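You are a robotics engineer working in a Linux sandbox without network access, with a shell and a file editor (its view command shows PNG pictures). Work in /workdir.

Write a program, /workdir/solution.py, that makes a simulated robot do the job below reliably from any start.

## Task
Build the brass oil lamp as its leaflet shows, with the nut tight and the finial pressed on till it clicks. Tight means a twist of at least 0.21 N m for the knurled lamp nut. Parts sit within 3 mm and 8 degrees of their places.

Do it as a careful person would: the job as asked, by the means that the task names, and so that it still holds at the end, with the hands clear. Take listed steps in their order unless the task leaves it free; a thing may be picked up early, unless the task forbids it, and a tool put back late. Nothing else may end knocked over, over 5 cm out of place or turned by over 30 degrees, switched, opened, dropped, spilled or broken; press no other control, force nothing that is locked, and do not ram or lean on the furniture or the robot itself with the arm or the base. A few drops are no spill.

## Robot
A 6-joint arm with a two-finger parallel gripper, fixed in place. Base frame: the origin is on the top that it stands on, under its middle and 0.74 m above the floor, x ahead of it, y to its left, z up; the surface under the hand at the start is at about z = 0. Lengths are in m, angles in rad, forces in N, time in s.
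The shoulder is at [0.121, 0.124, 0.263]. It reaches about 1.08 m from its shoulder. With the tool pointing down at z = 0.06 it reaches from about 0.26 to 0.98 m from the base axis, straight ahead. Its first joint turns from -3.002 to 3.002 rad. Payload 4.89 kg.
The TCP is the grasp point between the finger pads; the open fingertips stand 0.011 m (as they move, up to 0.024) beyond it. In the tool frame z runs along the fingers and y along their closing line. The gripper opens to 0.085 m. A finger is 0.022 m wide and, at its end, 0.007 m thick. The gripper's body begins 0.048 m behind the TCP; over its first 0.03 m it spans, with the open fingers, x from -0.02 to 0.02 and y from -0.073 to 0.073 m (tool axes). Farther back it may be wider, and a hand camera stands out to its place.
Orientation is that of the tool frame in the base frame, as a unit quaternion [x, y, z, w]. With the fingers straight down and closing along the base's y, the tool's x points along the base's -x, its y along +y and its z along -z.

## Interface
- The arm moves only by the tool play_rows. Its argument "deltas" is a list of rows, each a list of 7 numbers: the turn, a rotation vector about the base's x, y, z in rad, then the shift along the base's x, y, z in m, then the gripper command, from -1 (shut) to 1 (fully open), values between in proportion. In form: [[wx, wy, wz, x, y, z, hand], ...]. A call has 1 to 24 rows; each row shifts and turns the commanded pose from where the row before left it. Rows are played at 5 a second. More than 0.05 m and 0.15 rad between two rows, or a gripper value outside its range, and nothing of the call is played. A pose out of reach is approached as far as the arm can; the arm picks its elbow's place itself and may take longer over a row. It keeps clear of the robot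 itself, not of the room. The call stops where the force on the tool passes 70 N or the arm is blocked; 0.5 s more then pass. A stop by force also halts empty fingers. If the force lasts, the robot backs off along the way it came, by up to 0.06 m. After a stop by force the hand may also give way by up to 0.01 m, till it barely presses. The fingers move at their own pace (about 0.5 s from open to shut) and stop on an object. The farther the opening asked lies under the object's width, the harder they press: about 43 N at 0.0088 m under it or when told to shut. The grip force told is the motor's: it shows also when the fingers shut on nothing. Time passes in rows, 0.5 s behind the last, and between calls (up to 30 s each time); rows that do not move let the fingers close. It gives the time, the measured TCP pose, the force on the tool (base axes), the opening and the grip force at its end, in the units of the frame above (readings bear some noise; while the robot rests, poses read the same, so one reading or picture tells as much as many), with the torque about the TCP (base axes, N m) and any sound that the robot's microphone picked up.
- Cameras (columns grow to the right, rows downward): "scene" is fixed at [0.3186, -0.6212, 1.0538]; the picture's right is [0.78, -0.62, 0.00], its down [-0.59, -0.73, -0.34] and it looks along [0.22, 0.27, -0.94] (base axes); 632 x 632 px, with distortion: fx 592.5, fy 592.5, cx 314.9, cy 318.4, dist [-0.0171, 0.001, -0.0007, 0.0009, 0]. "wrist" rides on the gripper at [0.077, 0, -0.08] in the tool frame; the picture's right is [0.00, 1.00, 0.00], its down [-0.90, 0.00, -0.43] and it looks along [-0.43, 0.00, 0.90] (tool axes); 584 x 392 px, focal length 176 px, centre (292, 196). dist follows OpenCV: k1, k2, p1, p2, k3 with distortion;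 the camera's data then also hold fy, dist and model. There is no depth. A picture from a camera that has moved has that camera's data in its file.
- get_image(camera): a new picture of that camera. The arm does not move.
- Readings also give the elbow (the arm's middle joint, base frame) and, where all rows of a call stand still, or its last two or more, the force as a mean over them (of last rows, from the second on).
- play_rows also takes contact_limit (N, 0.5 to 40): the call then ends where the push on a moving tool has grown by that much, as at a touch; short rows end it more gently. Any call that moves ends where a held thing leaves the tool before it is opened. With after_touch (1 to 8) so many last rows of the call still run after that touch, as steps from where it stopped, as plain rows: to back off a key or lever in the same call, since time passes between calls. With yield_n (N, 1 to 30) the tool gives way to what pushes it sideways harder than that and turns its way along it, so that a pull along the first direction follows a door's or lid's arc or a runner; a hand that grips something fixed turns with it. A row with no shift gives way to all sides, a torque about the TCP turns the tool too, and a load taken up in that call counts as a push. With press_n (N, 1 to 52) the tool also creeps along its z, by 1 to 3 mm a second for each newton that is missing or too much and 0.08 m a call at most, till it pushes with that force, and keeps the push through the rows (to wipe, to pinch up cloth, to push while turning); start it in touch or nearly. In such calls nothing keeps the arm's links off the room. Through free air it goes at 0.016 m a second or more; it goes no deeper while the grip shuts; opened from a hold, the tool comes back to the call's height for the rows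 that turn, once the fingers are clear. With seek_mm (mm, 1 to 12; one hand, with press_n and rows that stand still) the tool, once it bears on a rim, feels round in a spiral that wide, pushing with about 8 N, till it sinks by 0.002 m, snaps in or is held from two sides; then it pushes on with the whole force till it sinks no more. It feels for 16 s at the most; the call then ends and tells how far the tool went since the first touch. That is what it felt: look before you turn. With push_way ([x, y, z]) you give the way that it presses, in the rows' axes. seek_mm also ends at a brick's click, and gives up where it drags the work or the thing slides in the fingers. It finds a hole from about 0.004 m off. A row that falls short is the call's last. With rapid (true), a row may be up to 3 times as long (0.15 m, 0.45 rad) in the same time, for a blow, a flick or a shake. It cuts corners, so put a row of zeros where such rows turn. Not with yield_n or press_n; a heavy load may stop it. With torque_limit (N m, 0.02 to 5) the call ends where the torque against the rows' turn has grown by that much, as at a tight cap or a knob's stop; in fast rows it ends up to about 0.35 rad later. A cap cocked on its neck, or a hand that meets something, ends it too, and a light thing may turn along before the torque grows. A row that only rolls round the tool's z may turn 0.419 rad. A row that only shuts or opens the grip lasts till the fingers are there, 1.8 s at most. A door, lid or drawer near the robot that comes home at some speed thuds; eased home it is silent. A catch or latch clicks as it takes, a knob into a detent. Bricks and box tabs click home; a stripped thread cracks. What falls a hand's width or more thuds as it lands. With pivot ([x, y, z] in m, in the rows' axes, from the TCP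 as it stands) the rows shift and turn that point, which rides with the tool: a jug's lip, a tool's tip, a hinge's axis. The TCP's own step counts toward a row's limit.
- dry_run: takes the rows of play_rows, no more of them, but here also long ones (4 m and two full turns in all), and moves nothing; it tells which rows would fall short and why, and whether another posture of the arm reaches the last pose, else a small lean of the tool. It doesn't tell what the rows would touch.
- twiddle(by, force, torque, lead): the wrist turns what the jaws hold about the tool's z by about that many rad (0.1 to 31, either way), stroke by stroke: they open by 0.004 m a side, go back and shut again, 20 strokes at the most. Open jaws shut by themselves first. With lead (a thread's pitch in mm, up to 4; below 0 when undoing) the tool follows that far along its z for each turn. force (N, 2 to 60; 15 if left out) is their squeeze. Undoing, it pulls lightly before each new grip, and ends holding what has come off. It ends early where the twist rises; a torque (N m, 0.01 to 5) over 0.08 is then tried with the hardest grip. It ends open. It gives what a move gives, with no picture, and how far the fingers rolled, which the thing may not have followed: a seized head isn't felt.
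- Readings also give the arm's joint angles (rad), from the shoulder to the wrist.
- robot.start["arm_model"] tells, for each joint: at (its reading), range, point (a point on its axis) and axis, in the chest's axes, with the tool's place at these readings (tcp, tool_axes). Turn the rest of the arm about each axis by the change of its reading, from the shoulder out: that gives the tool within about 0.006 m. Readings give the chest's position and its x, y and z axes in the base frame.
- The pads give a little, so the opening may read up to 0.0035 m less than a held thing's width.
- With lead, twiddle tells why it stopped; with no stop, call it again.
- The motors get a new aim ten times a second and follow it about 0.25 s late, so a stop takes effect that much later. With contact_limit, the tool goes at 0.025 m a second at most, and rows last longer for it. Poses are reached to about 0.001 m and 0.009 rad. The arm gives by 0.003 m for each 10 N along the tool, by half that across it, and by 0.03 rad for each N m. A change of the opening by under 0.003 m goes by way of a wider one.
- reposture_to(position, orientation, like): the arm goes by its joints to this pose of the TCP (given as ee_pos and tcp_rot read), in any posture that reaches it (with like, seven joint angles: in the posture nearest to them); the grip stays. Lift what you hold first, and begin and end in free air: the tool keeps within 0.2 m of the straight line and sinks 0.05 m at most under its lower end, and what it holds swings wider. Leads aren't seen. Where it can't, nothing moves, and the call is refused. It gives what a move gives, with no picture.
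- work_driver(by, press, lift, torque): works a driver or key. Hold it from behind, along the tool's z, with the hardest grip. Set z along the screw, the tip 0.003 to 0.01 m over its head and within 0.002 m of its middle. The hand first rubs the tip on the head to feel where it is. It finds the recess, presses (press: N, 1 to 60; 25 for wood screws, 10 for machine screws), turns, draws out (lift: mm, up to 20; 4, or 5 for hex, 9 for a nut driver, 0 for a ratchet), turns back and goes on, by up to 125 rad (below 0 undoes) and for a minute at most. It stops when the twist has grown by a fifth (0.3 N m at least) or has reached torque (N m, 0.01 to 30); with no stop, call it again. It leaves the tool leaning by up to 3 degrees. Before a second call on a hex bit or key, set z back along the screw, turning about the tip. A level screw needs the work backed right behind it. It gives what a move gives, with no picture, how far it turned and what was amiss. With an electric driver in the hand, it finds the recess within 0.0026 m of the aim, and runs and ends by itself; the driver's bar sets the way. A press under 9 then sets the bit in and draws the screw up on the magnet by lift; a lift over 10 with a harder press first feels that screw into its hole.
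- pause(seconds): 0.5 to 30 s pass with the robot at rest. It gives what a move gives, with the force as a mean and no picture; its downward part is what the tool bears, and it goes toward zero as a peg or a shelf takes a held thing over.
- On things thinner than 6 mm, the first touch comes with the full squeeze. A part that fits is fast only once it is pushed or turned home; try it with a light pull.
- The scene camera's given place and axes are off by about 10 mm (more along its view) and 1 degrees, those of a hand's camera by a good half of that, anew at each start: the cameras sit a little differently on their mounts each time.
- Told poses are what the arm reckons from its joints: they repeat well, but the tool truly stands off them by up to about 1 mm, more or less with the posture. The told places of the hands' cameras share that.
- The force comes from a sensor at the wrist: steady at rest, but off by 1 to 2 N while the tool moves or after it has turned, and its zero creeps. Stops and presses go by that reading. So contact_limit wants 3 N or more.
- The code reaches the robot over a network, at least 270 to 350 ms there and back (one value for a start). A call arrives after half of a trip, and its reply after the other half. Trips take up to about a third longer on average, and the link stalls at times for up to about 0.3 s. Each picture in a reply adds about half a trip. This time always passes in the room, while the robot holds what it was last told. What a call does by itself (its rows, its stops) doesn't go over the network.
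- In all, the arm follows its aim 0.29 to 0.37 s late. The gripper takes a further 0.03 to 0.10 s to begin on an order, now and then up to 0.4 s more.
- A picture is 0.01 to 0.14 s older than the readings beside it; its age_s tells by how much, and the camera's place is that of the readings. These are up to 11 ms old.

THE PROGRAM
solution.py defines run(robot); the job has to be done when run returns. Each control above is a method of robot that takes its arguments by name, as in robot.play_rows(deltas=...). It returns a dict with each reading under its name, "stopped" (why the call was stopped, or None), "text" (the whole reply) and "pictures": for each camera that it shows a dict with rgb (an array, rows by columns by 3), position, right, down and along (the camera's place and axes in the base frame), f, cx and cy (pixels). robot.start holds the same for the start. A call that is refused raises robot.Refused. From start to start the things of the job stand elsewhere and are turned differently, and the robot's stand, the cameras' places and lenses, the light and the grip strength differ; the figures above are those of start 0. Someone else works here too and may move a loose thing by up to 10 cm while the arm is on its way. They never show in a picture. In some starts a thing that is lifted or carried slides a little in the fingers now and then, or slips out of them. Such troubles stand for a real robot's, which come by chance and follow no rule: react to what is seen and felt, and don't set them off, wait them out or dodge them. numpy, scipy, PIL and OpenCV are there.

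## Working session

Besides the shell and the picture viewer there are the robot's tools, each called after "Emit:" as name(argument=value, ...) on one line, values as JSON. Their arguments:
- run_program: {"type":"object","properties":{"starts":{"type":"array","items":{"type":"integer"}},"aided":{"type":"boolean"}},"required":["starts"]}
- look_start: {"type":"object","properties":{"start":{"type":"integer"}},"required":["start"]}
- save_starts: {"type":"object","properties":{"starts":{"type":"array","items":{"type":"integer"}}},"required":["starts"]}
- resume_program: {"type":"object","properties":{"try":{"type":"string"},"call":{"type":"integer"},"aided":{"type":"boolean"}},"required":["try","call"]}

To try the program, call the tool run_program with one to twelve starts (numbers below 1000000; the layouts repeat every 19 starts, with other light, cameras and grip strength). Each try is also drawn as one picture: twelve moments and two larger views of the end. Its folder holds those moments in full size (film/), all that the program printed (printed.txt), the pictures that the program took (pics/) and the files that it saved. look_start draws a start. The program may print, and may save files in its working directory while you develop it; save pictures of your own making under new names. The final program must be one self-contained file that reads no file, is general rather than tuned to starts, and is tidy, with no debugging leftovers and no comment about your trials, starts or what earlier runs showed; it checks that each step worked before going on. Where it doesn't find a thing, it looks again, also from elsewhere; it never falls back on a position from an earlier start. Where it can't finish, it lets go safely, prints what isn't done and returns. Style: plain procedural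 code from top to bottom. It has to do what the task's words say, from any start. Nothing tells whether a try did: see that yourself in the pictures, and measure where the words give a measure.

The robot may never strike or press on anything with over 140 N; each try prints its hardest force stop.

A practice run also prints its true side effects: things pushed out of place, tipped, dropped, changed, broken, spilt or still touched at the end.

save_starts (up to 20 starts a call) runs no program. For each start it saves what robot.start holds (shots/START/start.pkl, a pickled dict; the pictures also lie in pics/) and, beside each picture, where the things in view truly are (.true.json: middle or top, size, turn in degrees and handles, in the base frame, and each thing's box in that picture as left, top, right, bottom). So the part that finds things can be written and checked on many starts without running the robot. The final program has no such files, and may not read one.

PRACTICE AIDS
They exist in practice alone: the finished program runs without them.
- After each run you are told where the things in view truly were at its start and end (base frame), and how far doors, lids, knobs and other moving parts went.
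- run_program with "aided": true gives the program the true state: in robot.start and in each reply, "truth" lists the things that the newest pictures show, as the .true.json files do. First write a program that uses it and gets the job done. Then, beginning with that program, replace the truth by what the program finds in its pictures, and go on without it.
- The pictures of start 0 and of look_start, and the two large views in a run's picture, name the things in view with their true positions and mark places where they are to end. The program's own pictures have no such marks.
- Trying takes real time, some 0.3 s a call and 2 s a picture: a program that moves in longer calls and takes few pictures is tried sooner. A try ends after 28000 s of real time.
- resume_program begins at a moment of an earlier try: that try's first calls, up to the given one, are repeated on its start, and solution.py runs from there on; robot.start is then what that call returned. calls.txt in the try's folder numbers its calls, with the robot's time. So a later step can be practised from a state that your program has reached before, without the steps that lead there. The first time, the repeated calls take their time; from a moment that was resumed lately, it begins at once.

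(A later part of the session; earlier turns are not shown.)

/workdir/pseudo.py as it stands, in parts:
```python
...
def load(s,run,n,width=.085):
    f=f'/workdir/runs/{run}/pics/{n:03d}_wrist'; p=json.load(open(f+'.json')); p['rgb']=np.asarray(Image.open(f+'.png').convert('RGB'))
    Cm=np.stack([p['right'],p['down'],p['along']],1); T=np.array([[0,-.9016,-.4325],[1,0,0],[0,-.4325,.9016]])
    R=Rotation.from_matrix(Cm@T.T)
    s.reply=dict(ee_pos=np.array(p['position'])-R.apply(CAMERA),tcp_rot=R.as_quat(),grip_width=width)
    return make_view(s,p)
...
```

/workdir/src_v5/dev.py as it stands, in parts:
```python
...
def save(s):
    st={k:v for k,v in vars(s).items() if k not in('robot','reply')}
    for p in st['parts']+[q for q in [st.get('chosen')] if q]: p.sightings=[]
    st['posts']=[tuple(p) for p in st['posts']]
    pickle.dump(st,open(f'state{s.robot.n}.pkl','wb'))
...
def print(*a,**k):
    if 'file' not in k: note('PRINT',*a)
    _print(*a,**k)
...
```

View /workdir/v/ends.png

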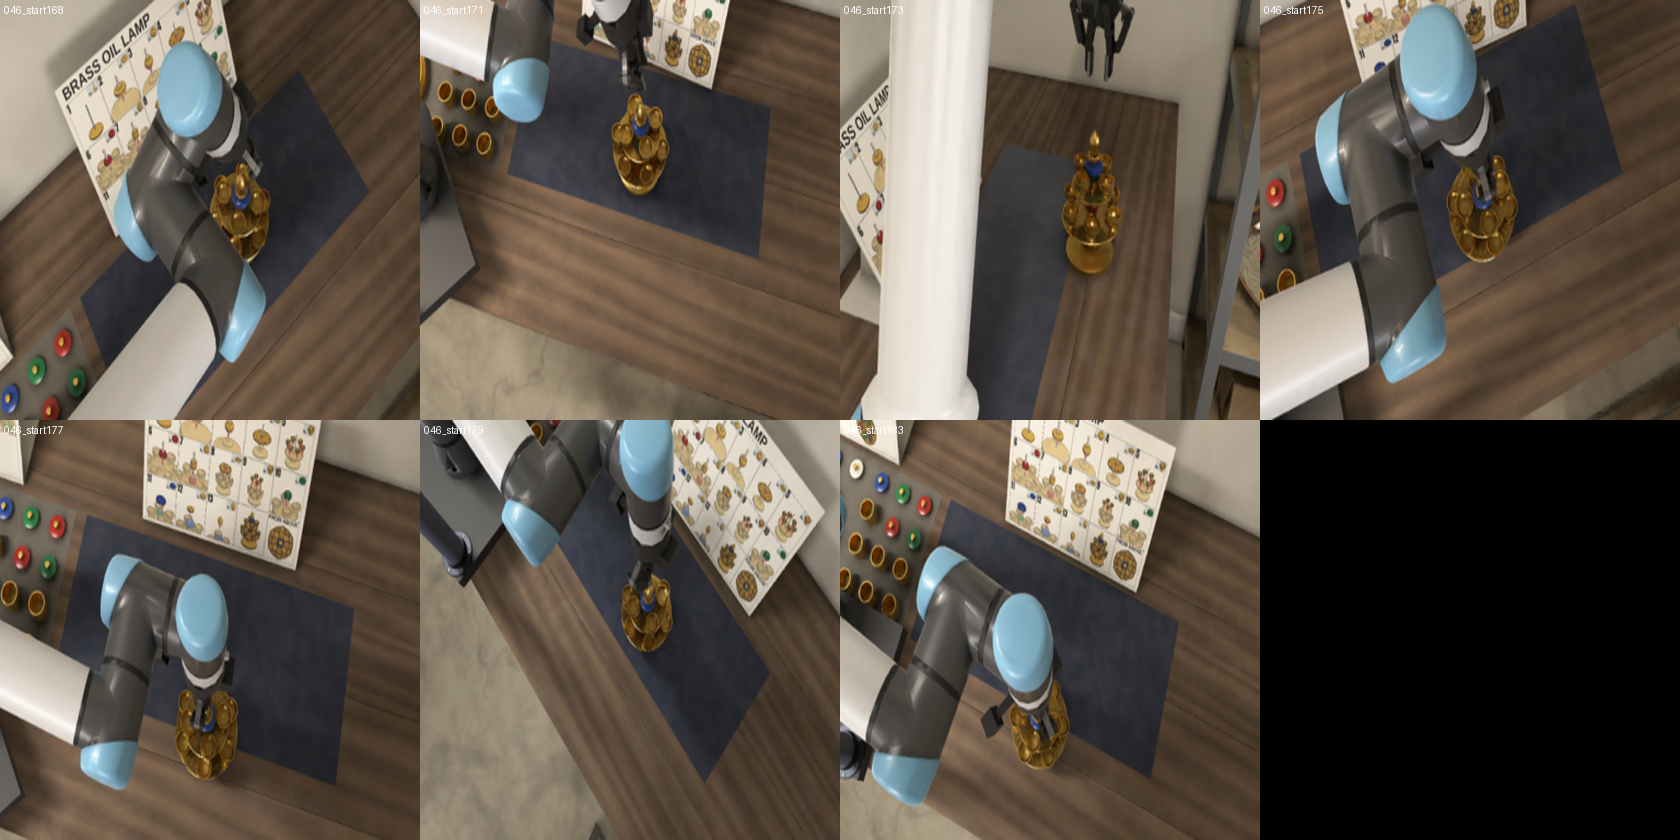

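View /workdir/v/a.png

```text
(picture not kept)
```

View /workdir/runs/046_start168/film.png

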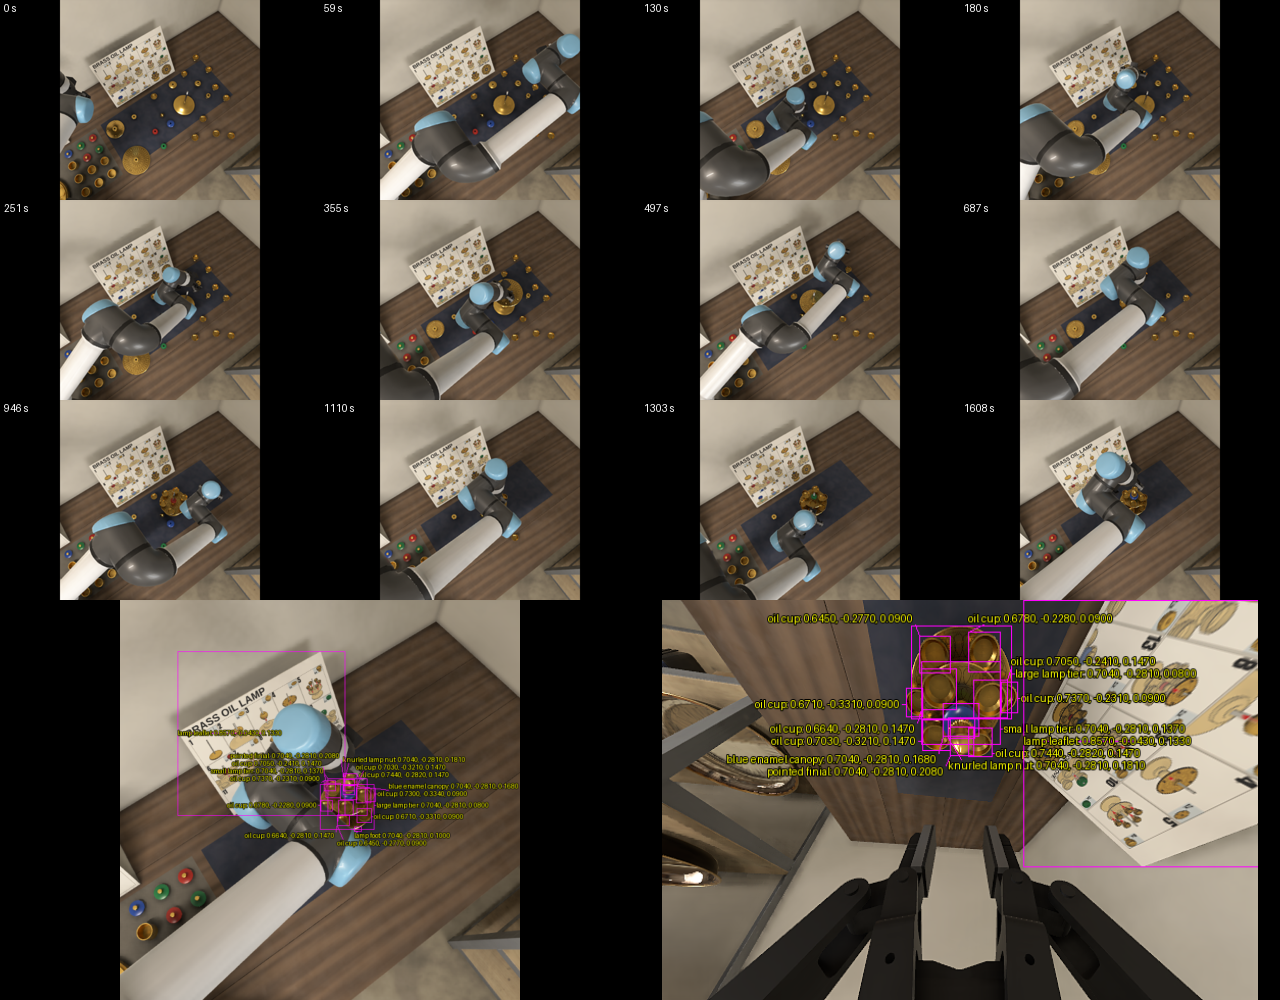

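```bash
cd /workdir; python - <<'EOF'
import glob,re,json,numpy as np
from PIL import Image,ImageDraw
F=sorted(glob.glob('/workdir/runs/046_start168/pics/*_wrist.json'),key=lambda f:int(re.findall(r'(\d+)_wrist',f)[0]))
T=np.array([.763,-.285,.1]); out=[]
for f in F:
    p=json.load(open(f)); d=T-np.array(p['position']); z=d@p['along']
    if z<.05: continue
    u,v=p['cx']+p['f']*(d@p['right'])/z,p['cy']+p['f']*(d@p['down'])/z
    if 60<u<520 and 30<v<260 and p['position'][0]>.71 and z<.3: out.append((f,u,v))
ims=[]
for f,u,v in out[-3:]:
    im=Image.open(f.replace('.json','.png')).convert('RGB'); ImageDraw.Draw(im).ellipse((u-3,v-3,u+3,v+3),outline='cyan'); ImageDraw.Draw(im).text((5,5),f[-14:],fill='cyan'); ims.append(np.asarray(im))
print([o[0][-14:] for o in out])
Image.fromarray(np.hstack(ims)).save('/workdir/v/c168.png')
EOF
md5sum solution.py final_v5.py
```

```text
['017_wrist.json', '025_wrist.json', '060_wrist.json', '184_wrist.json', '192_wrist.json', '214_wrist.json', '220_wrist.json', '225_wrist.json', '258_wrist.json', '263_wrist.json', '303_wrist.json', '332_wrist.json', '359_wrist.json', '387_wrist.json', '420_wrist.json', '512_wrist.json', '539_wrist.json', '565_wrist.json', '592_wrist.json', '616_wrist.json']
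c35ab0ee4abdf462578865a4f258ef2c  solution.py
c35ab0ee4abdf462578865a4f258ef2c  final_v5.py
```

View /workdir/v/c168.png

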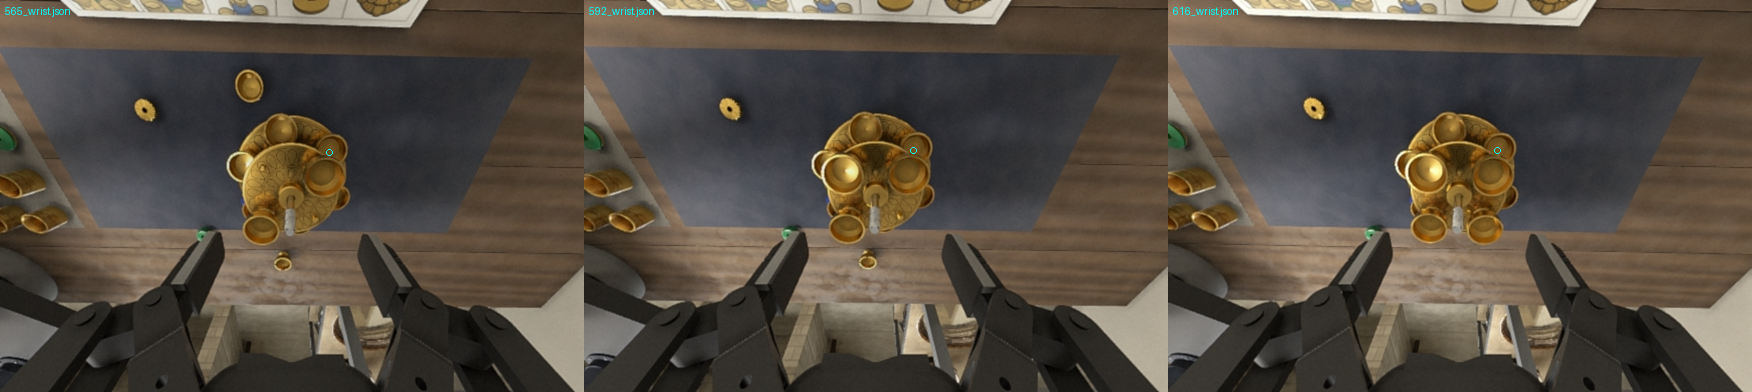

